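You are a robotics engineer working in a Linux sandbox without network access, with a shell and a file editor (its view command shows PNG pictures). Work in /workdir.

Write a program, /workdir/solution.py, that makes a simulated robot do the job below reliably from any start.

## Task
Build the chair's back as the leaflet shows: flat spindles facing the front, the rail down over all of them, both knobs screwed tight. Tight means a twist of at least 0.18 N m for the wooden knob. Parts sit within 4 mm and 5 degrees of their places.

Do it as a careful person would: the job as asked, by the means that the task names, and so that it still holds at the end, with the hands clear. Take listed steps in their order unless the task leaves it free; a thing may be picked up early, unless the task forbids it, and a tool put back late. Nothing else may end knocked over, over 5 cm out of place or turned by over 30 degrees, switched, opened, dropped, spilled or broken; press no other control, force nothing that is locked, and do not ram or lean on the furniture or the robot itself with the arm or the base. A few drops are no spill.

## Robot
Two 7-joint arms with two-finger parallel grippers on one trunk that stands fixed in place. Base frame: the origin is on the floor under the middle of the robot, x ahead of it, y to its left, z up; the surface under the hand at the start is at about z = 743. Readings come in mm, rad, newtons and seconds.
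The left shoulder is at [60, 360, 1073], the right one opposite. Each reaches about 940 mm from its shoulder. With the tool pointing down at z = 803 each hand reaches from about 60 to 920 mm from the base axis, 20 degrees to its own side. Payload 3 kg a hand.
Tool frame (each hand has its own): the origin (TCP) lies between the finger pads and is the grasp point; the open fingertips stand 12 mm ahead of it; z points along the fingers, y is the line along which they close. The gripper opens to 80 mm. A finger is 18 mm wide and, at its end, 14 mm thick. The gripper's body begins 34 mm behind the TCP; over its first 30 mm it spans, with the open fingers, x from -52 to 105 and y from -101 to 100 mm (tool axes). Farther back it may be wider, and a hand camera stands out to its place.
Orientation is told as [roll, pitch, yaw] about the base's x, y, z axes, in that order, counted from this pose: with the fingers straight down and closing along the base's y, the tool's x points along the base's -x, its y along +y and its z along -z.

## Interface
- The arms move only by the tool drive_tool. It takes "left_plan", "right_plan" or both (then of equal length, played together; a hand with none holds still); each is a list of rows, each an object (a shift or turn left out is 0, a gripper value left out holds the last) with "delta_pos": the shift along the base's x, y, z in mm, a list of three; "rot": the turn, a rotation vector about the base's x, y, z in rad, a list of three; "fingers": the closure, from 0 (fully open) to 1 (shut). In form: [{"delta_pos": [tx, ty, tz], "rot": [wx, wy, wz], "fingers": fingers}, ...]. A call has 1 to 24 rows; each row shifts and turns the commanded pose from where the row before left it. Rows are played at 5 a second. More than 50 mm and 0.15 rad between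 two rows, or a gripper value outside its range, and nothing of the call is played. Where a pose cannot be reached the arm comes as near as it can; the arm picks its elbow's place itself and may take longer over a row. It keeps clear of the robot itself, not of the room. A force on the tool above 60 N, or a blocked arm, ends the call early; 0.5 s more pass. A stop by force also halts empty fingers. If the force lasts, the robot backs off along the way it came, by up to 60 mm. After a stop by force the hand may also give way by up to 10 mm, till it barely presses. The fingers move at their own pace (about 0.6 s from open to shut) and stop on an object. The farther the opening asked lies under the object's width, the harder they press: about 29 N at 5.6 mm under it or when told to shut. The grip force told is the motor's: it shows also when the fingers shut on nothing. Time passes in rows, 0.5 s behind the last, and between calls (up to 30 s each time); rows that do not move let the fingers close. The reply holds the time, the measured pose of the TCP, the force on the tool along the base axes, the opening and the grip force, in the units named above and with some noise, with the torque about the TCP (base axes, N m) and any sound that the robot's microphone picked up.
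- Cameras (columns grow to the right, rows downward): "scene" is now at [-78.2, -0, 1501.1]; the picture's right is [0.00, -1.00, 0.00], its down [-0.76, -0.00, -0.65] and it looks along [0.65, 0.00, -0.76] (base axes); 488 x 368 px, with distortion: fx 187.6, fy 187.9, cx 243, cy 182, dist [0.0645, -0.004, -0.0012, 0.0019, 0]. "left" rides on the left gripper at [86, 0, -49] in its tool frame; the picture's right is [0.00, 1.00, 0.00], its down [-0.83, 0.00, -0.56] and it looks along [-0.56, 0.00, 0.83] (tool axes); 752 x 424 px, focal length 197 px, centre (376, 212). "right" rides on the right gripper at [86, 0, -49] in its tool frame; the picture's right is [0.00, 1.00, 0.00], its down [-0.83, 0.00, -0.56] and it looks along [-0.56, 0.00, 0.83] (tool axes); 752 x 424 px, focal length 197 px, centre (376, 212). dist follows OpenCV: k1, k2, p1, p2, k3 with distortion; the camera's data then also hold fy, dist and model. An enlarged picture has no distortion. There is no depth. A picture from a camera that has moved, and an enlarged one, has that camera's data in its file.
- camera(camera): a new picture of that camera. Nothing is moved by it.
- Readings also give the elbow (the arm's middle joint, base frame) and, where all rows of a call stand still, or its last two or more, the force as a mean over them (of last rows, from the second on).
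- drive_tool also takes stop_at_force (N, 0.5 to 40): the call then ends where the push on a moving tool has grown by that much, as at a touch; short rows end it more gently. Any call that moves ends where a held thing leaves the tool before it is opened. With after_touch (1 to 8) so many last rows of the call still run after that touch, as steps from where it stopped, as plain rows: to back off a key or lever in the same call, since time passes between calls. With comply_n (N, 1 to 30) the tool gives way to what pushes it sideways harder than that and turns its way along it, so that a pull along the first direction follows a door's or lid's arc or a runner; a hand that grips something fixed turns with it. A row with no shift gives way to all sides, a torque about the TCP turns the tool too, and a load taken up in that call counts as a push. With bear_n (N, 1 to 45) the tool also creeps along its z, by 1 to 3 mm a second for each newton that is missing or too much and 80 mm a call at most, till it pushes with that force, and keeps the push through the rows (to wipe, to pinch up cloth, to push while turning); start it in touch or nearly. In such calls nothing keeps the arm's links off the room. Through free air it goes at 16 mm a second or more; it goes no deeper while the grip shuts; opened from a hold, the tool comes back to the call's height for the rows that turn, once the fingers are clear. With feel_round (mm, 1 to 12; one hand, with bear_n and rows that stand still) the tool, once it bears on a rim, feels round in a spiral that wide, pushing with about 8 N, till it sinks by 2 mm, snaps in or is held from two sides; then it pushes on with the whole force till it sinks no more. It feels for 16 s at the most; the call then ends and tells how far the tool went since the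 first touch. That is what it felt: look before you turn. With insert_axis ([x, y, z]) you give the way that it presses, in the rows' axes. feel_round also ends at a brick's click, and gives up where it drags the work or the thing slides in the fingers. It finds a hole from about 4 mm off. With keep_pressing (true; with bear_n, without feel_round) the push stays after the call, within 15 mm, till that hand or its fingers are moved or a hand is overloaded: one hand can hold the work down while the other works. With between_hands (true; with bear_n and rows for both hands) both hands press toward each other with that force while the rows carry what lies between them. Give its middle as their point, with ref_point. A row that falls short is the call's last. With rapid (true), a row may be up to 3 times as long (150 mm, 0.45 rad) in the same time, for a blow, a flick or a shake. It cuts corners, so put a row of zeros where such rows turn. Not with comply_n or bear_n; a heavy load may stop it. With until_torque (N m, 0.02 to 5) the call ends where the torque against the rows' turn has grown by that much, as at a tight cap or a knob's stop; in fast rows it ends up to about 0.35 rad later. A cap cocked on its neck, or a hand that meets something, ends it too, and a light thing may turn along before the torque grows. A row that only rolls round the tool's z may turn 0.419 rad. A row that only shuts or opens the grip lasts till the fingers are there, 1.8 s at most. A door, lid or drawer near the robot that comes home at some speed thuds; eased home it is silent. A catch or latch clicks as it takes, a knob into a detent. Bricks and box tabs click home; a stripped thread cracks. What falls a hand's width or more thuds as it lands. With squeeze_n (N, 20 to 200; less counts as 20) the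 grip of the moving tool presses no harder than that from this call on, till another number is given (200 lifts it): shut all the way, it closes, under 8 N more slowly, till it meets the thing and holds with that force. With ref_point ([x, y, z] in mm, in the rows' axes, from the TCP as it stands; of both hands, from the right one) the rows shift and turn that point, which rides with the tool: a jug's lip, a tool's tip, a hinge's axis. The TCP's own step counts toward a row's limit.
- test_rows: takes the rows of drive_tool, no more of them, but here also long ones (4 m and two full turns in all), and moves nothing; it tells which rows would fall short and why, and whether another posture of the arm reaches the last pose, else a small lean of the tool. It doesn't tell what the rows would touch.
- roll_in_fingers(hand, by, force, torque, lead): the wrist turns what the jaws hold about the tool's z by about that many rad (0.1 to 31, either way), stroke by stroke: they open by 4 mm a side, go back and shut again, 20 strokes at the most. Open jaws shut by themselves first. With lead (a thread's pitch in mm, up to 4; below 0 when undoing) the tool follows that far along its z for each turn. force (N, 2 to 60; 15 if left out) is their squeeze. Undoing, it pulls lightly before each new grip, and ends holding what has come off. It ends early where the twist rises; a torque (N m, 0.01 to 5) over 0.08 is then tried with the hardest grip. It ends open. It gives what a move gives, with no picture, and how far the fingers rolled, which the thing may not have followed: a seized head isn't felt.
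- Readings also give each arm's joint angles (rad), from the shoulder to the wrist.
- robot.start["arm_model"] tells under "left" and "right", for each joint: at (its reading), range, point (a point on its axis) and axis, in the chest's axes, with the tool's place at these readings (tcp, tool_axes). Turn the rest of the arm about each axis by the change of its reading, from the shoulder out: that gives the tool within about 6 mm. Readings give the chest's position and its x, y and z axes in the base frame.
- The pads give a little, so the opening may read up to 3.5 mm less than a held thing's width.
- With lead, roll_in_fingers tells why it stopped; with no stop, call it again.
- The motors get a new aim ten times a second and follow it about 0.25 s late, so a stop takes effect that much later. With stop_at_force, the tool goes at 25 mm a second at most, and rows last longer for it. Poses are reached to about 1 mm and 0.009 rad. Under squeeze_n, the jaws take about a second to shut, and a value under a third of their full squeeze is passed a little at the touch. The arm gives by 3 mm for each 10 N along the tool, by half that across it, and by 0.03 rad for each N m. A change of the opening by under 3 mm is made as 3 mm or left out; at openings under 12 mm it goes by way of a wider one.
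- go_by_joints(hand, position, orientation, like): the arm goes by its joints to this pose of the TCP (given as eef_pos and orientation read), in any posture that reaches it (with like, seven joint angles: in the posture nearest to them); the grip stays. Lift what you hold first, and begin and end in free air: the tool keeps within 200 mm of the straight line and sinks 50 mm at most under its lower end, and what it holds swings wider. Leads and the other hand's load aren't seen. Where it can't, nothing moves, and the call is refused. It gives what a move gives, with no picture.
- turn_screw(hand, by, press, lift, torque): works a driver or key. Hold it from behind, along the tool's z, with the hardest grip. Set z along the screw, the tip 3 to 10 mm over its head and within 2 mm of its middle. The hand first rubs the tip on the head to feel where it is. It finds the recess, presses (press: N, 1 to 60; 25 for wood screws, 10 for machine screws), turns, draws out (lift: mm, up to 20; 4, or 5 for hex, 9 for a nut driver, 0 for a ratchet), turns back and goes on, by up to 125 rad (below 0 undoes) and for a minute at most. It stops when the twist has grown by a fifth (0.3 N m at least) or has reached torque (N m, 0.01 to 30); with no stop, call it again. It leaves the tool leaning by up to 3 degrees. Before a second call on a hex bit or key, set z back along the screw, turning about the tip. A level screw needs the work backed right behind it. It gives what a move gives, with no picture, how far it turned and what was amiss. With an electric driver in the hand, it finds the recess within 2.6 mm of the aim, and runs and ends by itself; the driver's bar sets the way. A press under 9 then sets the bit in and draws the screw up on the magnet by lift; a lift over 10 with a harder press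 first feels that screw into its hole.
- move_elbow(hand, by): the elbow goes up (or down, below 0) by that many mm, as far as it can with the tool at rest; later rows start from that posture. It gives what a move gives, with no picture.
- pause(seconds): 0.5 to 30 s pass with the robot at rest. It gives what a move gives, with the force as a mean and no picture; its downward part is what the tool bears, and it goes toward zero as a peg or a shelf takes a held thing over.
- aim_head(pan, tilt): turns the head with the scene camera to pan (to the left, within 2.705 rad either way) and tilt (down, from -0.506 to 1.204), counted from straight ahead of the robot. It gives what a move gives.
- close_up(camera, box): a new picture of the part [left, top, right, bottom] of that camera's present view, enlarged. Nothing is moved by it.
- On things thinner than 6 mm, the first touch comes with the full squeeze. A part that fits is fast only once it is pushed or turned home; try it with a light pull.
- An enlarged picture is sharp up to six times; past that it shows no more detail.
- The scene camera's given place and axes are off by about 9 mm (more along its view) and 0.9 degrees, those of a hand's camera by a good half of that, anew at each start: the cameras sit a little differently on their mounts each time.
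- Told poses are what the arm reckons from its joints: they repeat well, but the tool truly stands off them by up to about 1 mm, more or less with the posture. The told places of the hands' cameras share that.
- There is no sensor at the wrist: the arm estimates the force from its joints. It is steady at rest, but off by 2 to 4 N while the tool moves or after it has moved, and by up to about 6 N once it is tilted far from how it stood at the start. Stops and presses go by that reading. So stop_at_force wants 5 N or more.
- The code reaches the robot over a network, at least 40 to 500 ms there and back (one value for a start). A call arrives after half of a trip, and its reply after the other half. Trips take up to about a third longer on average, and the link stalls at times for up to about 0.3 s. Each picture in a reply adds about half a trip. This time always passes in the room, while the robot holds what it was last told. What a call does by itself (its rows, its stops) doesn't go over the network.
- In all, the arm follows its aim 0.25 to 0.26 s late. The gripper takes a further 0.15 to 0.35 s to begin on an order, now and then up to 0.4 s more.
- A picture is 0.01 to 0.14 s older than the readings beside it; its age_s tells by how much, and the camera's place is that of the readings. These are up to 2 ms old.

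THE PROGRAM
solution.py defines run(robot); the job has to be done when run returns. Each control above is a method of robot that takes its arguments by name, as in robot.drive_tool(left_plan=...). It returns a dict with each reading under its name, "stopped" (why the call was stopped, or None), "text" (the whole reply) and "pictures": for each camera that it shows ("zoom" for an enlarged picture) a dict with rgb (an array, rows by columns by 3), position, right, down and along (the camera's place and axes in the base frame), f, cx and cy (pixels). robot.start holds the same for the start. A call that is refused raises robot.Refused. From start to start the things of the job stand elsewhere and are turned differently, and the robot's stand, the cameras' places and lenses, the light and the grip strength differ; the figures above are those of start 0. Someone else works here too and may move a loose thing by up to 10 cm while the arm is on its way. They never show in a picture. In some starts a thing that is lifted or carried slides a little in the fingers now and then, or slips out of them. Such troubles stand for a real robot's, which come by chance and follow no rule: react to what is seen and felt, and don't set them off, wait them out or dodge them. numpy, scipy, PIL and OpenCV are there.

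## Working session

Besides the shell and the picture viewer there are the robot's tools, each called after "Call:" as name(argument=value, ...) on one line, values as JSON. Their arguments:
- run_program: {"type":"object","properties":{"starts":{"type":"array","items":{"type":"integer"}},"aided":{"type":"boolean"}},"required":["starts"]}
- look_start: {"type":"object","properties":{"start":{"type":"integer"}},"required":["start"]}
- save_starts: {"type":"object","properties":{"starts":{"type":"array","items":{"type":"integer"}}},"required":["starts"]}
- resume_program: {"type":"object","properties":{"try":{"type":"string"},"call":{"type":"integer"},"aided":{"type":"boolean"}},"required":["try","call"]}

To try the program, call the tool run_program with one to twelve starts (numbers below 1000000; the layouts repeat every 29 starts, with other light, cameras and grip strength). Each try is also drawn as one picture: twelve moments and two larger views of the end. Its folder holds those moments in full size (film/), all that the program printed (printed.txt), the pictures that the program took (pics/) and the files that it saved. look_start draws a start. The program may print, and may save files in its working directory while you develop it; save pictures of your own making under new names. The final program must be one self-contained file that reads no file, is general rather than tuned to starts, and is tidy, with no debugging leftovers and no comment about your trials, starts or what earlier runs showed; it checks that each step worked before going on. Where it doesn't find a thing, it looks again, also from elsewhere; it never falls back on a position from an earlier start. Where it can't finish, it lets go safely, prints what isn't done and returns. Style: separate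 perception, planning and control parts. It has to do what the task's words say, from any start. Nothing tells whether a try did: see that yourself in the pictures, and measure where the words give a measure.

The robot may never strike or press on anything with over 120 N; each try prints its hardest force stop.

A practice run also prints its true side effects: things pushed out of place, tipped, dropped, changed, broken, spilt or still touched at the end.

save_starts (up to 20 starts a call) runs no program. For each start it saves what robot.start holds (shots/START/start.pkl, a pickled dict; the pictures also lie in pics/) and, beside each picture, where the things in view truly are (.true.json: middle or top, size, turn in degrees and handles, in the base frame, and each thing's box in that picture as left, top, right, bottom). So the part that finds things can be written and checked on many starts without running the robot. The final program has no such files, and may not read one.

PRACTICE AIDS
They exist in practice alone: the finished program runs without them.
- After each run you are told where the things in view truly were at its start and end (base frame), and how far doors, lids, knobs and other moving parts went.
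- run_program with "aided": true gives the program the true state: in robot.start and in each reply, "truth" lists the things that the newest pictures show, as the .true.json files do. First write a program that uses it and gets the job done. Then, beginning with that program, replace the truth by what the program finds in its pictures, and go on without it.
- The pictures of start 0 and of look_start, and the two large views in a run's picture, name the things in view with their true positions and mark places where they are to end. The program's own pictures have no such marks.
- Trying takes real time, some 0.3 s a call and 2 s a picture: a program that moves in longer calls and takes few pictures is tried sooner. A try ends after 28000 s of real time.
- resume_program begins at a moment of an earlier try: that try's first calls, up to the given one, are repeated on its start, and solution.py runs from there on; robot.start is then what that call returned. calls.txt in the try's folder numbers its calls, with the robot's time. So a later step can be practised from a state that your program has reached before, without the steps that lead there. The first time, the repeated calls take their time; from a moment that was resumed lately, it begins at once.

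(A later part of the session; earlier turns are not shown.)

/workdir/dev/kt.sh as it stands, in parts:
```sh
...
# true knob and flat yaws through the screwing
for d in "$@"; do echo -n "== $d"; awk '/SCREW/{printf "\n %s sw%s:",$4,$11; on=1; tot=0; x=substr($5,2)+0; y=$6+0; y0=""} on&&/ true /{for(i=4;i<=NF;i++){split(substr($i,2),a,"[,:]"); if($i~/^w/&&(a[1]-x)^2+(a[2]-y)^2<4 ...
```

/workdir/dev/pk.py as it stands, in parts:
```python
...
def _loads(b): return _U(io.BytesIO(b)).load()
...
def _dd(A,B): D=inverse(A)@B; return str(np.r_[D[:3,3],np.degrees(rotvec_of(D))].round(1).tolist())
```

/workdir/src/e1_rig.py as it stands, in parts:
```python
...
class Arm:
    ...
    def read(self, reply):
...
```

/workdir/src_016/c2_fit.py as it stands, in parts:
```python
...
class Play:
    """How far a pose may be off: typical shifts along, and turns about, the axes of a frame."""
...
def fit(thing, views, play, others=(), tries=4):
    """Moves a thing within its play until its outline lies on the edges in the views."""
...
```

```bash
cd /workdir && cat src/c3_survey.py src/c4_eyes.py
```

```text
class Chart:
    """A level plane over the working area, as a grid, and what the views show at each of its cells."""

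    LOW, HIGH = np.array([100.0, -850.0]), np.array([1200.0, 900.0])

    def __init__(self, views, height, step, known=()):
        self.step = step
        xs, ys = (np.arange(low, high, step) for low, high in zip(self.LOW, self.HIGH))
        self.points = np.stack(np.meshgrid(xs, ys, [height], indexing="ij"), -1)[:, :, 0]
        ahead = np.all(np.abs(self.points[..., :2] - (600, 0)) < (220, 520), -1)
        self.seen, self.table, self.foreign = np.zeros((3, len(xs), len(ys)), bool)
        for view in views:
            pixels = view.project(self.points)
            solids = [box_corners(*blind) for blind in view.blinds] + [p for thing in known for p in thing.pieces()]
            inside = view.contains(pixels) & (view.depth(self.points) > 50)
            seen = inside & (read_at(cv2.dilate(view.cover(solids), np.ones((5, 5), np.uint8)), pixels) == 0)
            if not (seen & ahead).any():
                continue
            warmth = read_at(view.tones, pixels)[..., 1]
            cold = np.percentile(warmth[seen & ahead], 20)
            self.seen |= seen
            self.table |= seen & (warmth < cold + max(0.17, -0.6 * cold))
            self.foreign |= seen & (warmth < max(cold + 0.42, 0.18))
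        self.wood = self.seen & ~self.foreign

    def table_top(self):
        """The cells within the table's outer border."""
        labels, _ = ndimage.label(ndimage.binary_opening(self.table, iterations=int(15 / self.step) + 1))
        sizes = np.bincount(labels.ravel()) * self.step ** 2
        cells = np.argwhere((labels > 0) & (sizes[labels] > 150 ** 2))[:, ::-1].astype(np.int32)
        top = np.zeros(self.table.shape, np.uint8)
        if len(cells):
            cv2.fillConvexPoly(top, cv2.boxPoints(cv2.minAreaRect(cells)).astype(np.int32), 1)
        return top > 0

    def footprint(self, thing, size):
        """The cells that a thing covers, on a square patch around the origin."""
        mask = np.zeros((2 * size + 1, 2 * size + 1), np.uint8)
        for piece in thing.pieces():
            cells = np.rint((piece[:, 1::-1] / self.step + size) * 16).astype(np.int32)
            cv2.fillConvexPoly(mask, cv2.convexHull(cells), 1, shift=4)
        return mask > 0


def spans_and_yaws(kind, up, step):
    """How far a resting thing reaches from its middle, how high it is, and the yaws worth trying."""
    points = carry(resting(kind, up, np.zeros(3), 0.0), np.vstack(SHAPES[kind].bodies[0]))
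    radius = np.linalg.norm(points[:, :2], axis=1).max()
    if kind == "knob" and abs(up[2]) > 0.99:
        return radius, points[:, 2].max(), [0.0]
    return radius, points[:, 2].max(), np.arange(0, np.pi if kind == "block" else 2 * np.pi, 2 * step / radius)


def peaks(scores, count, distance):
    """The indices (yaw, row, column) of the best scores that differ clearly in place or yaw."""
    found = []
    for _ in range(count):
        k, i, j = np.unravel_index(np.argmax(scores), scores.shape)
        if scores[k, i, j] <= 0:
            break
        found.append((k, i, j))
        alike = np.arange(k - len(scores) // 8, k + len(scores) // 8 + 1) % len(scores)
        scores[alike, max(0, i - distance):i + distance + 1, max(0, j - distance):j + distance + 1] = 0
    return found


def guesses_on_table(kind, up, views, table, known):
    """Poses at which a kind of thing would cover wood-coloured cells with bare table around them."""
    step = {"seat": 10.0, "block": 6.0, "rail": 5.0}.get(kind, 3.0)
    radius, height, yaws = spans_and_yaws(kind, up, step)
    chart = Chart(views, table + 0.6 * height, step, known)
    gap = 0.4 * height + step
    size = int((radius + gap) / step) + 4
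    within = np.pad(np.where(chart.wood, 1, -0.3 * chart.seen - 0.7 * chart.table), size).astype(np.float32)
    around = np.pad(np.where(chart.table, 1, 0.5 - chart.seen), size).astype(np.float32)
    scores = []
    for yaw in yaws:
        body = chart.footprint(Thing(kind, resting(kind, up, np.zeros(3), yaw)), size)
        border = np.abs(ndimage.distance_transform_edt(~body) - gap / step - 1.5) < 1.5
        wooden, free = (cv2.matchTemplate(values, (mask / mask.sum()).astype(np.float32), cv2.TM_CCORR)
                        for values, mask in ((within, body), (around, border)))
        scores.append((wooden + free - 0.7) * (wooden > 0.15))
    return [resting(kind, up, (*chart.points[i, j, :2], table), yaws[k])
            for k, i, j in peaks(np.array(scores), 4, int(max(20, radius / 3) / step))]


def novelty(view, seat, known, clutter):
    """How surely each pixel shows wood that is none of the known things, from 0 to 1; NaN where it cannot tell.

    On the tops of the seat and the block, wood shows only by edges that are sharper than the grain."""
    tops, slabs, busy = [], [], [box_corners(*blind) for blind in view.blinds + clutter]
    for thing in known:
        pieces = thing.pieces()
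        if thing.kind in SOCKETS:
            slabs.append(pieces.pop(0))
            tops.append(slabs[-1][slabs[-1][:, 2] > slabs[-1][:, 2].mean()])
        busy += pieces + [carry(thing.pose, centre + ring(radius)) for centre, radius in thing.shape.mouths]
    scale = view.focal / np.linalg.norm(seat.middle - view.eye)
    border = np.ones((2 * int(3 + 3 * scale) + 1,) * 2, np.uint8)
    plain = cv2.erode(view.cover(tops) * (1 - view.cover(busy)), border) > 0
    bare = cv2.erode(1 - view.cover(slabs + busy), border) > 0
    slope = np.sqrt(sum((change ** 2).sum(-1) for change in np.gradient(view.tones, axis=(0, 1))))
    grain = np.percentile(slope[plain], 80) + 1e-3 if plain.any() else 1.0
    edges, share = (cv2.GaussianBlur(image.astype(np.float32), (0, 0), 3.5 * scale)
                    for image in (plain * np.clip(slope / grain / 1.5 - 1, 0, 1), plain))
    wood = np.clip(view.tones[..., 1] / 0.3 - 0.3, 0, 1)
    return np.where(plain, np.minimum(2.5 * edges / (share + 0.01), 1), np.where(bare, wood, np.nan))


class Traces:
    """The space above the table as a grid, with how well the views agree that there is unknown wood in each cell."""

    STEP, LAYERS = 5.0, 24

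    def __init__(self, views, seat, known, clutter):
        chart = Chart(views, seat.pose[2, 3] - SEAT_THICKNESS, self.STEP, known)
        self.origin = chart.points[0, 0]
        area = chart.table_top()
        points = chart.points[area][:, None] + np.outer(self.STEP * np.arange(self.LAYERS), EZ)
        total, count = np.zeros((2, *points.shape[:2]))
        for view in views:
            pixels = view.project(points)
            seen = view.contains(pixels) & (view.depth(points) > 50)
            columns, rows = np.rint(pixels[seen]).astype(int).T
            values = novelty(view, seat, known, clutter)[rows, columns]
            total[seen] += np.nan_to_num(np.log(0.03 + values))
            count[seen] += ~np.isnan(values)
        for frame, half, radius in (part for thing in known if thing.kind in SOCKETS for part in thing.boxes()):
            total[np.all(np.abs(carry(inverse(frame), points)) < half + radius + 2, -1)] = -np.inf
        self.grid = np.zeros((*area.shape, self.LAYERS), np.float32)
        self.grid[area] = np.exp((total - 1.5) / (count + 0.5))

    def likeliest(self, kind, rng):
        """The pose at which a kind of part takes up most of the traces, which are then wiped; None if none is left."""
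        points = SHAPES[kind].balls[:, :3] + (corners((-6,) * 3, (6,) * 3) if kind == "knob" else 0)
        points = points - SHAPES[kind].middle
        seeds = np.argwhere(self.grid > 0.3) * self.STEP
        if len(seeds) == 0:
            return None
        count = 20000
        turns = Rotation.from_euler("xyz", rng.normal(size=(count, 3)) * (9, 0.25, 9))
        turns = turns * Rotation.from_rotvec(np.pi / 2 * EY * (kind in SPINDLES))
        middles = rng.choice(seeds, count) - turns.apply(rng.choice(points, count))
        for spread in (12, 8, 4, 2, 0):
            cells = (middles[..., None] + turns.as_matrix() @ points.T).transpose(1, 0, 2) / self.STEP
            ranks = np.argsort(-ndimage.map_coordinates(self.grid, cells, order=1).mean(1))
            leaders = np.repeat(ranks[:30], 100)
            middles = middles[leaders] + spread * rng.normal(size=(len(leaders), 3)) * rng.random((len(leaders), 3))
            turns = Rotation.from_rotvec(spread / 150 * rng.normal(size=(len(leaders), 3))) * turns[leaders]
        for i, j in np.rint(cells[:2, ranks[0]].T).astype(int):
            self.grid[max(0, i - 3):i + 4, max(0, j - 3):j + 4] = 0
        return shift(self.origin + middles[0]) @ turn(turns[0].as_rotvec()) @ shift(-SHAPES[kind].middle)


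def likenesses(thing, floor):
    """A loose part in the poses that fill about the same space: a knob on each face, a spindle either way round."""
    kind, middle = thing.kind, thing.shape.middle
    if kind == "knob":
        rests = [(up, k * np.pi / 3) for up in WAYS_UP[kind] for k in range(1 if abs(up[2]) > 0.99 else 6)]
        turns = []
    elif kind == "rail":
        rests = [(EZ, bearing(thing.pose[:3, 1]) - np.pi / 2)]
        turns = [turn(np.pi * EY * (thing.pose[2, 2] < 0))]
    else:
        rests = [(up, bearing(way * thing.pose[:3, 2]) - bearing(up)) for up in WAYS_UP[kind] for way in (1, -1)]
        spins = np.arctan2(-thing.pose[2, 0], thing.pose[2, 1]) + np.arange(4 if kind == "flat" else 1) * np.pi / 4
        turns = [turn(spin * EZ) @ turn(flip * EY) for spin in spins for flip in (0, np.pi)]
    poses = [resting(kind, up, (*thing.middle[:2], floor), yaw) for up, yaw in rests]
    return [Thing(kind, pose) for pose in poses + [thing.pose @ shift(middle) @ way @ shift(-middle) for way in turns]]


def lies_level(thing):
    return min(np.linalg.norm(thing.pose[2, :3] - up) for up in WAYS_UP[thing.kind]) < 1e-3


def play_of(thing, slack):
    """The ways in which a thing that is not held may differ from its pose, if that is off by about `slack` mm."""
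    if thing.kind in SPINDLES and thing.state != "loose":
        return Play(thing.pose @ shift(12 * EZ), (slack, slack, 0.6), (0.008, 0.008, 0.2 * (thing.kind == "flat")))
    if thing.kind == "knob" and thing.state != "loose":
        return Play(thing.pose, (slack / 2, slack / 2, 3.0), (0, 0, 0))
    if not lies_level(thing):
        turns = (0.03, 0.006, 0.006) if thing.kind == "rail" else (0.008, 0.008, 0.05 * (thing.kind == "flat"))
        shifts = (2.5, 1, 1) if thing.kind == "rail" else (0.7, 0.7, 2.5)
        return Play(thing.pose @ shift(thing.shape.middle), slack * np.array(shifts), slack * np.array(turns))
    if thing.kind == "rail":
        return Play(thing.pose, (2.5 * slack, slack, 0.6), (0, 0, slack / 150))
    length = np.ptp(thing.shape.points, axis=0).max()
    spins = thing.kind != "knob" or 0.2 < tilt_of(thing.pose) < 3
    return Play(shift(thing.middle), (slack, slack, 0.6), (0, 0, spins * 1.6 * slack / length))


def play_in_hand(thing, tool, slack):
    """The ways in which a thing may have slid between the fingers."""
    frame = shift(tool[:3, 3])
    sideways = unit(np.cross(tool[:3, 1], thing.pose[:3, 2] + 0.1 * tool[:3, 2]))
    frame[:3, :3] = np.c_[sideways, tool[:3, 1], np.cross(sideways, tool[:3, 1])]
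    turns = {"knob": (0.01, 0.01 * slack, 0), "rail": (0.01, 0.008 * slack, 0.005 * slack),
             "round": (0.008, 0.015 * slack, 0), "flat": (0.008, 0.015 * slack, 0.03 * slack)}
    return Play(frame, (slack, 1.0, slack), turns[thing.kind])


def refit(thing, views, others, slacks=(2.5, 8.0)):
    """A thing near where it is thought to be. A spindle in a hole may have any yaw, and either kind until fitted."""
    guesses = [thing]
    if thing.kind in SPINDLES and thing.state == "standing":
        guesses = [replace(thing, kind="round")] + [replace(thing, kind="flat", pose=thing.pose @ turn(yaw * EZ))
                                                    for yaw in np.arange(-2, 4) * np.pi / 6]
    fits = []
    for slack in slacks:
        fits += [fit(guess, views, play_of(guess, slack), others, 1 if len(guesses) > 1 else 3) for guess in guesses]
        if best(fits).match > 0.7:
            break
    return best(fits)


def find_on_table(kind, views, table, known):
    """Fits for a thing of a kind that rests on the table and is none of the known ones."""
    fits = []
    for up in WAYS_UP[kind]:
        guesses = [Thing(kind, pose) for pose in guesses_on_table(kind, up, views, table, known)]
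        fits += [fit(guess, views, play_of(guess, 5.0), known, 3) for guess in guesses]
        if fits and best(fits).match > 0.85 and kind != "flat":
            break
    return fits


def find_stray(kind, views, seat, known, clutter):
    """Fits for a part that has fallen, however it lies or leans."""
    traces, rng = Traces(views, seat, known, clutter), np.random.default_rng(0)
    floors = seat.pose[2, 3] + np.array([-SEAT_THICKNESS, 0, KNOB_SEAT])
    ground = Obstacles([part for thing in known for part in thing.boxes()], floors[0])

    def like(rough, slack):
        for guess in likenesses(rough, floors[np.argmin(np.abs(floors + 14 - rough.middle[2]))]):
            found = fit(guess, views, play_of(guess, slack), known, 3)
            if found.count > 100 and abs(ground.clearance(moved_balls(found.thing.pose, guess.shape.balls))) < 5:
                yield replace(found, match=found.match - 0.03 * (not lies_level(guess)))

    fits = []
    for _ in range(3):
        pose = traces.likeliest(kind, rng)
        if pose is None or fits and best(fits).match > 0.68:
            break
        for rough in surest(list(like(Thing(kind, pose), 7.0)), 0.45):
            fits += like(rough, 3.0)
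    return fits


def surest(fits, least):
    """A list with the thing of the best fit; empty if that matches less than `least`."""
    return [best(fits).thing] if fits and best(fits).match > least else []


def find_seat(views, table):
    """The seat, roughly, in views whose cameras need not be calibrated; None if it does not show."""
    guesses = [Thing("seat", pose) for pose in guesses_on_table("seat", EZ, views, table, [])]
    fits = [fit(guess, views[:1], Play(guess.pose @ shift(SEAT_MIDDLE), (12, 12, 8), (0.01, 0.01, 0.06)), tries=3)
            for guess in guesses]
    if not fits or best(fits).match < 0.5:
        return None
    pose = best(fits).thing.pose
    return Thing("seat", upright(pose[:3, 3], bearing(pose[:3, 0])))


def find_standing(base, views, known):
    """The spindles that stand in the holes of the seat or the block, other than the known ones."""
    taken = [thing.place for thing in known if thing.base is base and thing.kind in SPINDLES]
    guesses = [Thing("round", base.pose @ shift(foot), "standing", base, place)
               for place, foot in enumerate(SOCKETS[base.kind]) if place not in taken]
    fits = [refit(guess, views, known, [1.0]) for guess in guesses]
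    return [found.thing for found in fits if found.match > 0.55]


def find_on_posts(kind, seat, views, known):
    """Fits for the rail, or a knob, on the posts."""
    taken = [thing.place for thing in known if thing.kind == kind and thing.base is seat]
    guesses = [Thing(kind, seat.pose @ shift(origin), "fitted" if kind == "knob" else "standing", seat, place)
               for place, origin in enumerate(PLACES[kind]) if kind not in SPINDLES and place not in taken]
    return [refit(guess, views, known, [1.0]) for guess in guesses]


def find_clutter(views, table, known):
    """Points all over the table's top, and boxes over whatever else stands on it, such as the leaflet."""
    chart = Chart(views, table, 10.0, known)
    taken = ndimage.binary_opening(chart.table_top() & chart.seen & ~chart.table, np.ones((7, 7)))
    inland = ndimage.distance_transform_edt(~chart.table) * chart.step
    boxes = []
    for inset, height in ((0, 70), (25, 150), (55, 280)):
        labels, _ = ndimage.label((taken & (inland > inset))[:, ::3], [[0, 1, 0]] * 3)
        for rows, columns in ndimage.find_objects(labels):
            first, last = chart.points[[rows.start, rows.stop - 1], 3 * columns.start]
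            boxes.append(box(first - (2, 15, 0), last + (2, 15, height)))
    return chart.points[chart.table_top()], boxes


class Eyes:
    """Takes pictures from where the cameras are, and keeps the world true to them."""

    WORK_AREA = corners((260, -640, TABLE_HEIGHT), (980, 700, TABLE_HEIGHT + 150))

    def __init__(self, rig, world):
        self.rig, self.world = rig, world

    def overview(self, cameras, tiles=4):
        """Wide views of the table, in which what the hands hold does not count."""
        views = [self.rig.photograph_box(name, (100, 0), (652, 300), tiles) if name in HANDS
                 else self.rig.photograph(name, self.WORK_AREA, 0, 2) for name in cameras]
        for view, thing in itertools.product(views, self.world.things):
            view.blinds += thing.boxes() * (thing.state == "held")
        return views

    def calibrate(self, seat, views):
        """Finds how the cameras sit on their mounts, and with that the seat; tells whether the views agree."""
        fits = [(view, fit(seat, [view], Play(seat.pose, (12, 12, 8), (0.012, 0.012, 0.03)))) for view in views]
        sightings = [Sighting(view, found) for view, found in fits if found.match > 0.45]
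        cameras = [sighting.view.camera for sighting in sightings]
        if min(map(cameras.count, HANDS)) < 3 or "scene" not in cameras:
            return False
        mounts, error = calibrate(seat, sightings)
        if error > 1.3:
            return False
        self.rig.mounts.update(mounts)
        self.world.seat, self.world.seat_home, self.world.things = seat, seat.middle, [seat]
        return True

    def follow_seat(self, views):
        """Finds the seat in some overviews, wherever it has gone; tells whether it shows."""
        seat = self.world.seat
        fits = [refit(seat, views, ())]
        if fits[0].match < 0.7:
            rough = find_seat(views, self.world.table) or seat
            fits.append(refit(replace(rough, pose=raised(rough.pose, seat.pose[2, 3] - rough.pose[2, 3])), views, ()))
        if best(fits).match > 0.45:
            self.world.move(seat, best(fits).thing.pose)
        return best(fits).match > 0.45

    def take_stock(self, views):
        """Checks the known things against some overviews, and searches these for the missing ones."""
        world = self.world
        for thing in [thing for thing in world.things if thing is not world.seat and thing.state != "held"]:
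            if not (self.locate(thing, views) if thing.state == "loose" else self.is_there(thing, views)):
                world.forget(thing)
        if not world.every("block"):
            world.things += surest(find_on_table("block", views, world.table, world.things), 0.55)
        for base in world.every("block") + [world.seat]:
            world.things += find_standing(base, views, world.things)
        for kind in world.missing()[::-1]:
            world.things += surest(find_on_table(kind, views, world.table, world.things), 0.75)
        world.table_top, world.clutter = find_clutter(views, world.table, world.things)
        for kind in world.missing()[::-1]:
            fits = find_on_posts(kind, world.seat, views, world.things)
            fits += find_on_table(kind, views, world.table, world.things)
            fits += find_stray(kind, views, world.seat, world.things, world.clutter)
            world.things += surest(fits, 0.58)

    def is_there(self, thing, views):
        """Whether a thing shows in its hole or on its post, or is too hidden to tell."""
        found = fit(thing, views, play_of(thing, 1.0), self.world.things, 1)
        return found.match > (0.45 if thing.state == "standing" else 0.3) or found.count < 40

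    def locate(self, thing, views):
        """Corrects the pose of a thing that is near where it is thought to be; tells whether it is."""
        found = refit(thing, views, [other for other in self.world.things if other is not thing])
        if found.match > 0.55:
            thing.kind = found.thing.kind
            self.world.move(thing, found.thing.pose)
        return found.match > 0.55

    def look_at(self, arm, thing):
        """Locates a thing, and the block if it stands in that, with the camera of the hand above it."""
        views = [self.rig.photograph(arm.name, thing.points, 15, 2)]
        if thing.base and thing.base.kind == "block":
            self.locate(thing.base, views)
        return self.locate(thing, views)

    def side_views(self, cameras, points):
        """Views from further off, each shifted so that the seat shows in it where the world has it."""
        seat, views = self.world.seat, []
        for name in cameras:
            view = self.rig.photograph(name, np.vstack([points, carry(seat.pose, POSTS)]), 25)
            play = Play(seat.pose @ shift(100 * EZ), (1.5, 1.5, 1.5), (0.003, 0.003, 0.004))
            found = fit(seat, [view], play, self.world.things, 1)
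            if found.match > 0.5:
                view.pose = seat.pose @ inverse(found.thing.pose) @ view.pose
                views.append(view)
        return views

    def locate_stud(self, place, views):
        """Corrects the seat's position by the stud on one of its posts; tells whether that shows."""
        seat = self.world.seat
        stud = Thing("stud", seat.pose @ shift(POSTS[place]))
        found = fit(stud, views, Play(stud.pose, (1.5, 1.5, 0.3), (0, 0, 0)))
        if found.match > 0.45:
            self.world.move(seat, found.thing.pose @ shift(-POSTS[place]))
        return found.match > 0.45

    def locate_in_hand(self, arm, views):
        """Corrects how a hand holds its thing; tells whether the thing shows."""
        thing, fits = arm.held, []
        for slack in (2.0, 7.0, 16.0):
            fits.append(fit(thing, views, play_in_hand(thing, arm.pose, slack), self.world.things))
            if best(fits).match > 0.75:
                break
        if best(fits).match > 0.5:
            arm.hold(thing, replace(arm.grasp, grip=inverse(arm.pose) @ best(fits).thing.pose))
        return best(fits).match > 0.5

    def line_up(self, arm, target, from_the_sides):
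        """Locates a held thing and the place that it hovers over; tells whether both show."""
        thing = arm.held
        points = np.vstack([thing.points, carry(target.pose, thing.shape.points) - 10 * EZ])
        views = [self.rig.photograph(arm.name, points, 20, 2)]
        if target.state == "loose":
            return self.locate_in_hand(arm, views)
        if thing.kind == "knob":
            return self.locate_stud(target.place, views) and self.locate_in_hand(arm, views)
        if thing.kind == "rail":
            sides = self.side_views((OTHER[arm.name], "scene"), points)
            return bool(sides) and self.locate_in_hand(arm, views + sides)
        if not self.locate(target.base, views):
            return False
        return self.locate_in_hand(arm, views + self.side_views([OTHER[arm.name]] * from_the_sides, points))
```

```bash
cd /workdir && grep -H "TROUBLE" runs/0{1,2}*/log.txt | sed -E 's/runs\///; s/\/log.txt//' | grep -v "no free path" | awk '{$2=""; print}' | tail -42; head -20 runs/022_start8/log.txt | cut -c1-150
```

```text
015_start9:189  TROUBLE the left hand has missed the flat spindle
015_start9:236  TROUBLE the left hand has missed the flat spindle
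016_start0:49  TROUBLE the flat spindle has slipped out of the right hand
016_start1:298  TROUBLE the knob has not come tight
016_start1:338  TROUBLE the knob has not come tight
016_start1:416  TROUBLE a move fell short (out of reach)
016_start1:493  TROUBLE the knob has not come tight
016_start1:533  TROUBLE the knob has not come tight
016_start12:77  TROUBLE the flat spindle has slipped out of the right hand
016_start12:105  TROUBLE the flat spindle has slipped out of the right hand
016_start12:181  TROUBLE the round spindle has slipped out of the right hand
016_start12:269  TROUBLE the left hand has missed the top rail
016_start12:486  TROUBLE the knob has not come tight
016_start2:47  TROUBLE the right hand has missed the flat spindle
016_start2:260  TROUBLE the top rail or its place does not show
016_start2:266  TROUBLE the seat does not show
016_start2:272  TROUBLE the seat does not show
016_start2:278  TROUBLE the seat does not show
016_start2:284  TROUBLE the seat does not show
016_start2:290  TROUBLE the seat does not show
016_start4:48  TROUBLE the flat spindle has slipped out of the right hand
016_start4:77  TROUBLE the flat spindle has slipped out of the right hand
016_start4:136  TROUBLE the flat spindle has slipped out of the left hand
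016_start4:301  TROUBLE the flat spindle has slipped out of the left hand
016_start4:1119  TROUBLE the knob has not come tight
016_start7:93  TROUBLE the flat spindle has slipped out of the left hand
016_start7:193  TROUBLE the round spindle has slipped out of the left hand
016_start9:202  TROUBLE the round spindle has slipped out of the right hand
016_start9:292  TROUBLE the left hand has missed the top rail
016_start9:323  TROUBLE the left hand has missed the knob
016_start9:350  TROUBLE the left hand has missed the knob
016_start9:377  TROUBLE the left hand has missed the knob
016_start9:564  TROUBLE the knob has not come tight
020_start12:242  TROUBLE the top rail has slipped out of the left hand
020_start2:82  TROUBLE the flat spindle has slipped out of the left hand
020_start6:98  TROUBLE the flat spindle has slipped out of the right hand
020_start6:149  TROUBLE the flat spindle has slipped out of the right hand
022_start22:142  TROUBLE the round spindle has slipped out of the right hand
022_start28:85  TROUBLE the flat spindle has slipped out of the left hand
022_start28:160  TROUBLE the flat spindle has slipped out of the right hand
022_start8:23  TROUBLE the views of the seat do not agree
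022_start8:80  TROUBLE the flat spindle has slipped out of the right hand
1 2s       true c537,-31:-85.0 f599,-349:-108.0 f647,-345:-84.0 f818,-294:-155.0
22 23s      J l j3 -0.7>-0.2 z1230 [0.4, 0.2, 0.5]  
23 25s      J r j3 -0.6>-0.3 z1230 [-0.1, 0.2, -0.4]  
23 25s    calibrate False (11, 8.88) [687.7, -18.0, 777.1, -85.2, 0.0] cal_023_1.pk
23 25s TROUBLE the views of the seat do not agree
25 32s      J l j3 0.5>-0.0 z1250 [0.1, 0.1, 0.2]  
26 34s      J r j3 0.5>0.0 z1250 [-0.1, -0.2, -0.3]  
47 56s      J l j3 -0.7>-0.2 z1230 [-0.2, -0.5, 0.2]  
48 58s      J r j3 -0.7>-0.3 z1230 [0.3, 0.0, 0.2]  
48 58s    calibrate True (12, 0.64) [686.9, -17.9, 776.7, -85.2, 0.0] cal_048_2.pk
58 58s    follow True 0.79/1884 [0.4, 0.4, 0.2, 0.0, 0.0, -0.1]
60 67s      J l j3 0.5>0.0 z1250 [0.0, -0.4, 0.3]  
61 69s      J r j3 0.5>0.0 z1250 [-0.2, -0.1, -0.1]  
69 69s    follow True 0.80/3269 [-0.3, -0.2, -0.3, 0.0, 0.0, 0.0]
69 69s    stock None missing [] sel bll ros0 ros1 ros2 ros3 fls4 fls5 knl knl ral fll stock_069_3.pk 20cpu
69 69s     se[687.0, -18.0, 776.6, -85.2, 0.0] bl[552.2, -353.6, 776.4, 5.7, 0.0] kn[520.8, 359.3, 742.1, 0.0, 0.0] kn[392.3, 347.3, 742.1, 0.0, 0.0] 
69 69s TAKE right flat loose None None [838, -335, 754, 115, 0, 0] at 48 w 11.6
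71 100s      J l j3 -0.9>-0.2 z1230 [0.2, 0.6, 0.4]  
75 107s    locate flat True 0.89/176 [2.0, -0.4, 1.7, -0.0, -0.4, -0.0] loc_075_4.pk
77 111s      . stop r[835,-334,754,115,0,0] z753.8 o23.4 F[-4,0,4] T-0.04 
```

```bash
cd /workdir && cat src/c1_view.py src/c2_fit.py; cat dev/pk.py; cat dev/v.py | head -40
```

```text
# ======================================================================================
# Perception
# ======================================================================================


class View:
    """A picture with the camera that took it. `mount` corrects the camera's told pose;
    `blinds` are boxes around the parts of the robot that may be in the way."""

    def __init__(self, camera, told, focal, centre, rgb, mount=np.eye(4), blinds=()):
        self.camera, self.told, self.focal, self.rgb = camera, told, focal, rgb
        self.centre = np.asarray(centre, float)
        self.pose = told @ mount
        self.blinds = list(blinds)

    @property
    def eye(self):
        return self.pose[:3, 3]

    @cached_property
    def tones(self):
        """Lightness, warmth and redness as logarithms, in which contrasts do not depend on the light."""
        red, green, blue = cv2.split(np.log(cv2.GaussianBlur(self.rgb.astype(np.float32), (0, 0), 0.7) + 14))
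        return cv2.merge([(red + green) / 2, red - blue, 1.5 * (red - green)])

    def depth(self, points):
        return (np.asarray(points) - self.eye) @ self.pose[:3, 2]

    def project(self, points):
        local = (np.asarray(points, float) - self.eye) @ self.pose[:3, :3]
        return self.centre + self.focal * local[..., :2] / np.maximum(local[..., 2:], 5.0)

    def contains(self, pixels, border=2.0):
        size = np.array(self.rgb.shape[1::-1])
        return np.all((pixels >= border) & (pixels <= size - 1 - border), -1)

    def sees(self, points, boxes=()):
        """Which points are in the picture, with neither the robot nor one of the boxes before them."""
        seen = self.contains(self.project(points), 4.0) & (self.depth(points) > 15)
        boxes = self.blinds + list(boxes)
        if boxes and seen.any():
            seen[seen] = ~hidden_from(self.eye, points[seen], boxes)
        return seen

    def cover(self, solids):
        """The mask of the pixels that convex solids, given by their corners, take up."""
        mask = np.zeros(self.rgb.shape[:2], np.uint8)
        for solid in solids:
            if self.depth(solid).max() > 5:
                hull = cv2.convexHull(np.rint(np.clip(self.project(solid), -2e4, 2e4) * 16).astype(np.int32))
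                cv2.fillConvexPoly(mask, hull, 1, shift=4)
        return mask


def hidden_from(eye, points, boxes):
    """Which points have one of the boxes between them and the eye."""
    frames = np.array([frame for frame, _, _ in boxes])
    halves = np.array([half + radius for _, half, radius in boxes])
    rays, centres = points - eye, frames[:, :3, 3] - eye
    n, k = np.nonzero((unit(rays) @ centres.T) ** 2 > (centres ** 2 - halves ** 2).sum(1))
    local = np.einsum("ni,nij->jn", rays[n], frames[k, :3, :3]) + 1e-9
    middle, width = np.einsum("ki,kij->jk", centres, frames[:, :3, :3])[:, k] / local, halves[k].T / np.abs(local)
    enter, leave = np.maximum.reduce(list(middle - width)), np.minimum.reduce(list(middle + width))
    return np.bincount(n[(enter < leave) & (enter > 0) & (enter < 0.995)], minlength=len(points)) > 0


def read_at(image, pixels):
    pixels = pixels.astype(np.float32)
    return cv2.remap(image, pixels[..., 0], pixels[..., 1], cv2.INTER_LINEAR, borderMode=cv2.BORDER_REPLICATE)


def told_pose(picture):
    pose = shift(picture["position"])
    axes = np.stack([picture["right"], picture["down"], picture["along"]], 1)
    pose[:3, :3] = Rotation.from_matrix(axes).as_matrix()
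    return pose


def stitch(pictures):
    """Joins enlarged pictures from one camera pose: the focal length, the centre and the picture."""
    focal = pictures[0]["f"]
    scales = [focal / picture["f"] for picture in pictures]
    centres = np.array([(picture["cx"] - 0.5, picture["cy"] - 0.5) for picture in pictures]) * np.c_[scales]
    if len(pictures) == 1:
        return focal, centres[0], pictures[0]["rgb"]
    centre = centres.max(0)
    size = tuple(int(n) for n in centre - centres.min(0) + pictures[0]["rgb"].shape[1::-1])
    total, weight = np.zeros((*size[::-1], 3), np.float32), np.zeros((*size[::-1], 1), np.float32)
    for picture, scale, own in zip(pictures, scales, centres):
        placing = np.c_[scale * np.eye(2), centre - own]
        tile = cv2.warpAffine(picture["rgb"].astype(np.float32), placing, size)
        share = cv2.warpAffine(np.ones(picture["rgb"].shape[:2], np.float32), placing, size)[..., None]
        if (share * weight).sum() > 100:
            tile *= (total * share).sum((0, 1)) / np.maximum((tile * weight).sum((0, 1)), 1.0)
        total, weight = total + tile, weight + share
    return focal, centre, total / np.maximum(weight, 1e-3)


@dataclass
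class Outline:
    """Points where a thing's edge should show in a view, with the edge's normals in the picture."""
    view: View
    points: np.ndarray
    normals: np.ndarray

    def edges(self, reach, count):
        """Offsets along the normals (pixels), and how clearly an edge of the right slant shows there (0 to 1)."""
        step = (np.zeros(len(self.points)) + reach)[:, None] / count
        offsets = step * np.arange(-count, count + 1)
        normals, width = self.normals[:, None], np.maximum(0.6 * step, 1.0)[..., None]
        line = self.view.project(self.points)[:, None] + offsets[..., None] * normals
        a, b, c, d = (read_at(self.view.tones, line + width * (out * normals + along * normals[..., ::-1] * (1, -1)))
                      for out in (1, -1) for along in (1, -1))
        contrast = np.maximum(np.linalg.norm(a + b - c - d, axis=-1) - 0.8 * np.linalg.norm(a - b + c - d, axis=-1), 0)
        return offsets, contrast / (contrast + 0.2) * self.view.contains(line)

    def nearest_edges(self, reach):
        """The offset and the clarity of the likeliest edge within `reach` pixels of each point."""
        offsets, clarity = self.edges(reach, 20)
        best = np.argmax(clarity * np.exp(-np.linspace(-1, 1, 41) ** 2)
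                         * (clarity >= ndimage.maximum_filter1d(clarity, 5, mode="constant", cval=1.0)), 1)
        rows = np.arange(len(best))
        near = np.clip(best[:, None] + np.arange(-3, 4), 0, 40)
        weight = np.maximum(clarity[rows[:, None], near] - 0.85 * clarity[rows, best][:, None], 1e-6)
        return (offsets[rows[:, None], near] * weight).sum(1) / weight.sum(1), clarity[rows, best] * (best > 0)

    def tolerance(self):
        """How many pixels a found edge may be off a well fitted outline."""
        return 0.7 + 0.3 * self.view.focal / self.view.depth(self.points)

    def rates(self, motions):
        """How far each point goes along its normal under each of some small motions."""
        pixels = self.view.project(self.points)
        return np.stack([((self.view.project(carry(motion, self.points)) - pixels) * self.normals).sum(1)
                         for motion in motions], 1)


def along_hull(view, solid, spacing):
    """Evenly spaced points on the border of a convex solid's picture, with their outward normals."""
    order = cv2.convexHull(view.project(solid).astype(np.float32), returnPoints=False).ravel()
    loop = solid[np.r_[order, order[0]]]
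    sides, depths = np.diff(view.project(loop), axis=0), view.depth(loop)
    marks = np.r_[0, np.cumsum(np.linalg.norm(sides, axis=1) * np.sqrt(depths[1:] * depths[:-1]) / view.focal)]
    at = np.arange(spacing / 2, marks[-1], spacing)
    side = np.searchsorted(marks, at) - 1
    share = ((at - marks[side]) / np.diff(marks)[side])[:, None]
    return loop[side] * (1 - share) + loop[side + 1] * share, unit(sides[side, ::-1] * (1, -1))


def outline_of(thing, view, others=()):
    """The visible silhouette and hole mouths of a thing; None if next to nothing of it is in view."""
    parts = []
    for body in thing.shape.bodies:
        pieces = [carry(thing.pose, piece) for piece in body]
        borders = [along_hull(view, piece, thing.shape.grain * max(1, np.ptp(piece, axis=0).max() / 180))
                   for piece in pieces if view.depth(piece).min() > 8]
        if borders:
            points, normals = map(np.vstack, zip(*borders))
            outside = read_at(view.cover(pieces), (view.project(points) + 1.8 * normals)[None])[0] == 0
            parts.append((points[outside], normals[outside]))
    for centre, radius in thing.shape.mouths:
        mouth = carry(thing.pose, centre + ring(radius))
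        if view.depth(mouth).min() > 8 and unit(view.eye - mouth[0]) @ thing.pose[:3, 2] > 0.25:
            parts.append(along_hull(view, mouth, 1.3))
    if not parts:
        return None
    points, normals = map(np.vstack, zip(*parts))
    seen = view.sees(points, [part for other in others if other is not thing for part in other.boxes()])
    return Outline(view, points[seen], normals[seen]) if seen.sum() >= 8 else None


@dataclass
class Play:
    """How far a pose may be off: typical shifts along, and turns about, the axes of a frame."""
    frame: np.ndarray
    shifts: tuple
    turns: tuple

    def motion(self, amounts):
        return self.frame @ shift(amounts[:3] * self.shifts) @ turn(amounts[3:] * self.turns) @ inverse(self.frame)

    def rates(self, outlines, amounts):
        back = inverse(self.motion(amounts))
        motions = [self.motion(amounts + 0.01 * one) @ back for one in np.eye(6)]
        return 100 * np.vstack([outline.rates(motions) for outline in outlines])


@dataclass
class Fit:
    """A fitted thing, the share of its outline that the pictures bear out, and how many points that is."""
    thing: Thing
    match: float = 0.0
    count: int = 0


def importance(rates):
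    """Weights, summing to one, that favour the few points which alone tell of some motion, such as a rod's ends."""
    leverage = (rates @ np.linalg.inv(rates.T @ rates + 20 * np.eye(6)) * rates).sum(1)
    weights = 1 + np.minimum(leverage / (leverage.mean() + 1e-9), 6)
    return weights / weights.sum()


def best_guess(outlines, rates, amounts, spread, rng):
    """Tries many changes of the amounts, ever more finely; gives the one that puts most points on edges."""
    steps = 40
    reach = 2.4 * spread * np.linalg.norm(rates, axis=1) + 4
    parts = np.split(reach, np.cumsum([len(outline.points) for outline in outlines])[:-1])
    clarity = np.vstack([outline.edges(part, steps)[1] for outline, part in zip(outlines, parts)])
    tolerance = np.concatenate([outline.tolerance() for outline in outlines])
    some = np.searchsorted(np.cumsum(importance(rates / tolerance[:, None])), np.arange(0.5, 250) / 250)
    clarity = np.pad(clarity[some], ((0, 0), (1, 1))).astype(np.float32)
    slopes = (rates * steps / reach[:, None])[some].T.astype(np.float32)
    starts = np.arange(len(some)) * clarity.shape[1]
    leaders = np.zeros((1, 6))
    for width, blur, keep in ((1.0, 3.0, 60), (0.35, 2.0, 30), (0.16, 1.2, 12), (0.08, 0.8, 4), (0.04, 0.7, 1)):
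        tries = np.vstack([leaders, leaders[rng.integers(len(leaders), size=600)]
                           + spread * width * rng.normal(size=(600, 6))])
        soft = ndimage.gaussian_filter1d(ndimage.maximum_filter1d(clarity, 2 * int(blur) + 1), blur, mode="constant")
        bins = np.clip(tries.astype(np.float32) @ slopes + (steps + 1.5), 0, 2 * steps + 2).astype(np.intp)
        score = soft.take(bins + starts).mean(1) - 0.003 * ((amounts + tries) ** 2).sum(1)
        leaders = tries[np.argsort(-score)[:keep]]
    return leaders[0]


def settle(thing, views, play, others, amounts, rng):
    """One search from the given amounts of play: coarse guesses first, then robust least squares."""
    free = np.r_[play.shifts, play.turns] > 0
    amounts = amounts * free
    for spread in (1.0, 0.3, 0, 0, 0, 0, 0):
        moved = replace(thing, pose=play.motion(amounts) @ thing.pose)
        outlines = [outline for outline in (outline_of(moved, view, others) for view in views) if outline]
        if not outlines:
            return Fit(thing)
        rates = play.rates(outlines, amounts)
        tolerance = np.concatenate([outline.tolerance() for outline in outlines])
        if spread > 0:
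            if spread * np.percentile(np.linalg.norm(rates, axis=1) / tolerance, 90) > 1:
                amounts = amounts + free * best_guess(outlines, rates, amounts, spread, rng)
            continue
        found = [outline.nearest_edges(3.5 * outline.tolerance()) for outline in outlines]
        offsets, clarity = map(np.concatenate, zip(*found))
        offsets, rates, change = offsets / tolerance, rates / tolerance[:, None], np.zeros(6)
        for _ in range(6):
            weight = clarity / (1 + (offsets - rates @ change) ** 2) ** 2
            change = np.linalg.solve((rates.T * weight) @ rates + np.eye(6), (rates.T * weight) @ offsets - amounts)
        amounts = amounts + change
        if np.abs(rates @ change).max() < 0.2:
            break
    borne_out = np.clip(clarity / 0.15 - 1, 0, 1) / (1 + ((offsets - rates @ change) / 1.3) ** 4)
    match = float(borne_out @ importance(rates)) * len(rates) / (len(rates) + 8)
    return Fit(replace(thing, pose=play.motion(amounts) @ thing.pose), match, len(rates))


def fit(thing, views, play, others=(), tries=4):
    """Moves a thing within its play until its outline lies on the edges in the views."""
    rng = np.random.default_rng(0)
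    others = [other for other in others if other is not thing]
    starts = [np.zeros(6)] + [sign * start for start in rng.uniform(0.5, 1.0, (tries, 6)) * rng.choice([-1, 1], (tries, 6))
                              for sign in (1, -1)]
    return best(settle(thing, views, play, others, start, rng) for start in starts[:tries])


def best(fits):
    return max(fits, key=lambda one: one.match)


class Sighting:
    """The edges that bear out a fit in one view: points of the thing, and the lines they were seen on."""

    def __init__(self, view, fitted):
        self.view = view
        outline = outline_of(fitted.thing, view)
        tolerance = outline.tolerance()
        offsets, clarity = outline.nearest_edges(3.5 * tolerance)
        good = (clarity > 0.25) & (np.abs(offsets) < 1.5 * tolerance)
        self.points = carry(inverse(fitted.thing.pose), outline.points[good])
        self.pixels = (view.project(outline.points) + offsets[:, None] * outline.normals)[good]
        self.normals = (outline.normals / tolerance[:, None])[good]

    def misses(self, pose):
        return ((self.view.project(carry(pose, self.points)) - self.pixels) * self.normals).sum(1)


def calibrate(seat, sightings):
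    """Finds the cameras' mounts from sightings of the seat.

    Corrects the seat's pose and the views; gives the mounts and the error that is left."""
    cameras = sorted({sighting.view.camera for sighting in sightings})
    spreads = np.r_[30, 30, 30, 0.2, np.tile([6, 6, 6, 0.015, 0.015, 0.015], len(cameras))]
    first_guess = seat.pose

    def adopt(amounts):
        values = amounts * spreads
        mounts = {camera: shift(own[:3]) @ turn(own[3:]) for camera, own in zip(cameras, values[4:].reshape(-1, 6))}
        for view in (sighting.view for sighting in sightings):
            view.pose = view.told @ mounts[view.camera]
        seat.pose = first_guess @ upright(values[:3], values[3])
        return mounts

    def misses(amounts):
        adopt(amounts)
        return np.concatenate([sighting.misses(seat.pose) for sighting in sightings] + [amounts])

    rough = least_squares(misses, np.zeros(len(spreads)), ftol=1e-3)
    final = least_squares(misses, rough.x, loss="soft_l1", ftol=1e-5)
    return adopt(final.x), float(np.sqrt(np.mean(final.fun ** 2)))


import pickle,io,time,sys,base64,zlib,traceback
class _P(pickle.Pickler):
    def persistent_id(s,o):
        if isinstance(o,type) and globals().get(o.__name__) is o and o.__module__==Thing.__module__: return o.__name__
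        if isinstance(o,View): return ('view',o.camera,o.told,o.pose,o.focal,o.centre,cv2.imencode('.jpg',np.clip(o.rgb,0,255).astype(np.uint8),[1,97,cv2.IMWRITE_JPEG_SAMPLING_FACTOR,cv2.IMWRITE_JPEG_SAMPLING_FACTOR_444])[1].tobytes(),o.blinds)
class _U(pickle.Unpickler):
    def persistent_load(s,p):
        if isinstance(p,str): return globals()[p]
        v=View(p[1],p[2],p[4],p[5],cv2.imdecode(np.frombuffer(p[6],np.uint8),1),blinds=p[7]); v.pose=p[3]; return v
def _dumps(o):
    b=io.BytesIO(); _P(b).dump(o); return b.getvalue()
def _loads(b): return _U(io.BytesIO(b)).load()
def _pp(T): return str(np.r_[T[:3,3],np.degrees(yaw_and_lean(T)[0]),np.degrees(tilt_of(T))].round(1).tolist())
def _tp(T): y,l=yaw_and_lean(T@FINGERS_DOWN); return str(np.r_[T[:3,3],np.degrees([y,l[0],l[1]])].round().astype(int).tolist())
def _dd(A,B): D=inverse(A)@B; return str(np.r_[D[:3,3],np.degrees(rotvec_of(D))].round(1).tolist())
# v.py run k... : redo the fits of saved looks and draw them
exec(open('/workdir/dev/ds.py').read())
def redo(r,k):
    d=pk(r,k); th,vs,w=d[:3]
    f=best(fit(th,vs,play_in_hand(th,d[3],s),w.things) for s in (2,7)) if len(d)>3 else refit(th,vs,[t for t in w.things if t is not th])
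    return f,th,vs,w
def crop(v,t,others,W,H,m=25):
    im=draw(v,[t],others,2); p=v.project(t.points)*2
    if v.camera!='scene': p=np.array(im.shape[1::-1])-p
    lo=np.clip(p.min(0)-m*2,0,np.array(im.shape[1::-1])-10).astype(int); hi=np.maximum(p.max(0)+m*2,lo+10).astype(int); return boxfit(im[lo[1]:hi[1],lo[0]:hi[0]],W,H)
if __name__=='__main__':
    import os; ims=[]; r=None
    for k in sys.argv[1:]:
        if r is None or ':' in k: r=k.strip(':'); continue
        f,th,vs,w=redo(r,k); print(r,k,f.thing.kind,round(f.match,2),f.count,_dd(th.pose,f.thing.pose))
        ims+=[crop(v,f.thing,[t for t in w.things if t is not th],*eval(os.environ.get('S','600,700,60'))) for v in vs]
    sheet(ims,int(os.environ.get('C',6)))
```

```bash
cd /workdir && cat dev/ds.py | head -30; grep -h calibrate runs/02*/log.txt | awk '{print $4,$5,$6}' | tr '\n' ' '; cat > dev/h5.py <<'E'
exec(open('/workdir/dev/ds.py').read())
seat,views,w=_loads(open('/workdir/runs/022_start8/cal_023_1.pk','rb').read())
for v in views:
    f=fit(seat,[v],Play(seat.pose,(12,12,8),(0.012,0.012,0.03))); print(v.camera,round(f.match,2),f.count,_dd(seat.pose,f.thing.pose))
E
python3 dev/h5.py
```

```text
import sys,glob,pickle,time
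for f in sorted(glob.glob('/workdir/src/*.py')): exec(compile(open(f).read(),f,'exec'))
np.set_printoptions(suppress=True,precision=2,linewidth=200)
RUNS={int(d.split('start')[1]):d for d in glob.glob('/workdir/runs/01[01]_start*')}
def load(s,n,mount=np.eye(4)):
    d=pickle.load(open((RUNS[s] if s in RUNS else s)+'/'+n+'.pkl','rb'))
    cam=d.get('camera') or ('scene' if 'scene' in n else 'left' if ('left' in n or n[:4] in('rail','knob')) else 'right')
    bl=d['blinds']
    if 'camera' not in d:
        F=d['told']@turn(0.596*EX); F[:3,3]=0
        bl=[box(carry(inverse(F),p).min(0),carry(inverse(F),p).max(0),0,F) for p in bl]
    v=View(cam,d['told'],d['focal'],d['centre'],cv2.imdecode(d['jpg'],1),mount[cam] if isinstance(mount,dict) else d.get('mount',mount),bl); v.d=d
    return v
def truth(s): return pickle.load(open(RUNS[s]+'/truth.pkl','rb'))
def hcat(ims):
    h=max(i.shape[0] for i in ims)
    return np.hstack([np.pad(i,((0,h-i.shape[0]),(0,2),(0,0))) for i in ims])
def vcat(ims):
    w=max(i.shape[1] for i in ims)
    return np.vstack([np.pad(i,((0,2),(0,w-i.shape[1]),(0,0))) for i in ims])
def show(im,n='a',w=None):
    if w and im.shape[1]>w: im=cv2.resize(im,None,fx=w/im.shape[1],fy=w/im.shape[1],interpolation=cv2.INTER_AREA)
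    cv2.imwrite(f'/workdir/view/{n}.png',im[...,::-1] if im.ndim==3 else im)
def fitw(im,w): return cv2.resize(im,None,fx=w/im.shape[1],fy=w/im.shape[1],interpolation=cv2.INTER_AREA)
def grey(a,lo,hi): return np.repeat((np.clip((np.nan_to_num(a)-lo)/(hi-lo),0,1)*255).astype(np.uint8)[...,None],3,-1)
def start(i): return pickle.load(open(f'/workdir/shots/{i}/start.pkl','rb'))
def true_things(tr):
    out=[]; leaf=None
    for x in tr:
        c=np.array(x['centre'],float); yaw=np.radians(x['yaw']); z0=x['foot_top_z'][0]; n=x['name']
True (13, 0.55) True (13, 0.68) True (13, 0.63) True (13, 0.56) True (13, 0.72) True (13, 0.61) True (13, 0.76) True (13, 0.75) True (13, 0.65) True (10, 0.66) True (13, 0.54) True (13, 0.81) True (13, 0.68) True (12, 1.21) True (13, 0.71) True (13, 0.56) True (13, 0.56) True (13, 0.61) True (13, 0.71) False (11, 8.88) True (12, 0.64) scene 0.86 654 [0.0, -0.1, 0.0, 0.5, -0.7, -0.0]
left 0.75 723 [-22.1, -7.4, -21.3, -0.0, -0.0, 1.0]
right 0.84 711 [-22.9, -9.8, -25.2, -0.3, -0.1, 0.9]
left 0.3 354 [4.2, -5.9, -5.3, -0.4, -0.9, 0.7]
right 0.9 390 [-21.5, -12.9, -24.0, 0.1, -0.1, 1.0]
left 0.52 373 [21.4, -8.3, -20.8, -1.4, 0.1, -5.7]
right 0.39 357 [-10.6, -17.3, -10.4, -0.3, -0.6, -0.3]
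left 0.79 391 [-14.7, -4.4, -20.2, -0.2, -0.1, 0.7]
right 0.89 423 [-25.9, -9.1, -21.1, 0.1, -0.1, 0.9]
left 0.83 407 [-14.2, -9.9, -22.8, -0.0, 0.1, 0.9]
right 0.83 398 [-21.1, -13.6, -21.9, 0.3, 0.1, 1.0]
left 0.75 350 [-15.5, -4.1, -18.3, -0.0, -0.0, 0.7]
right 0.89 374 [-22.5, -7.6, -23.1, 0.3, -0.1, 0.9]
```

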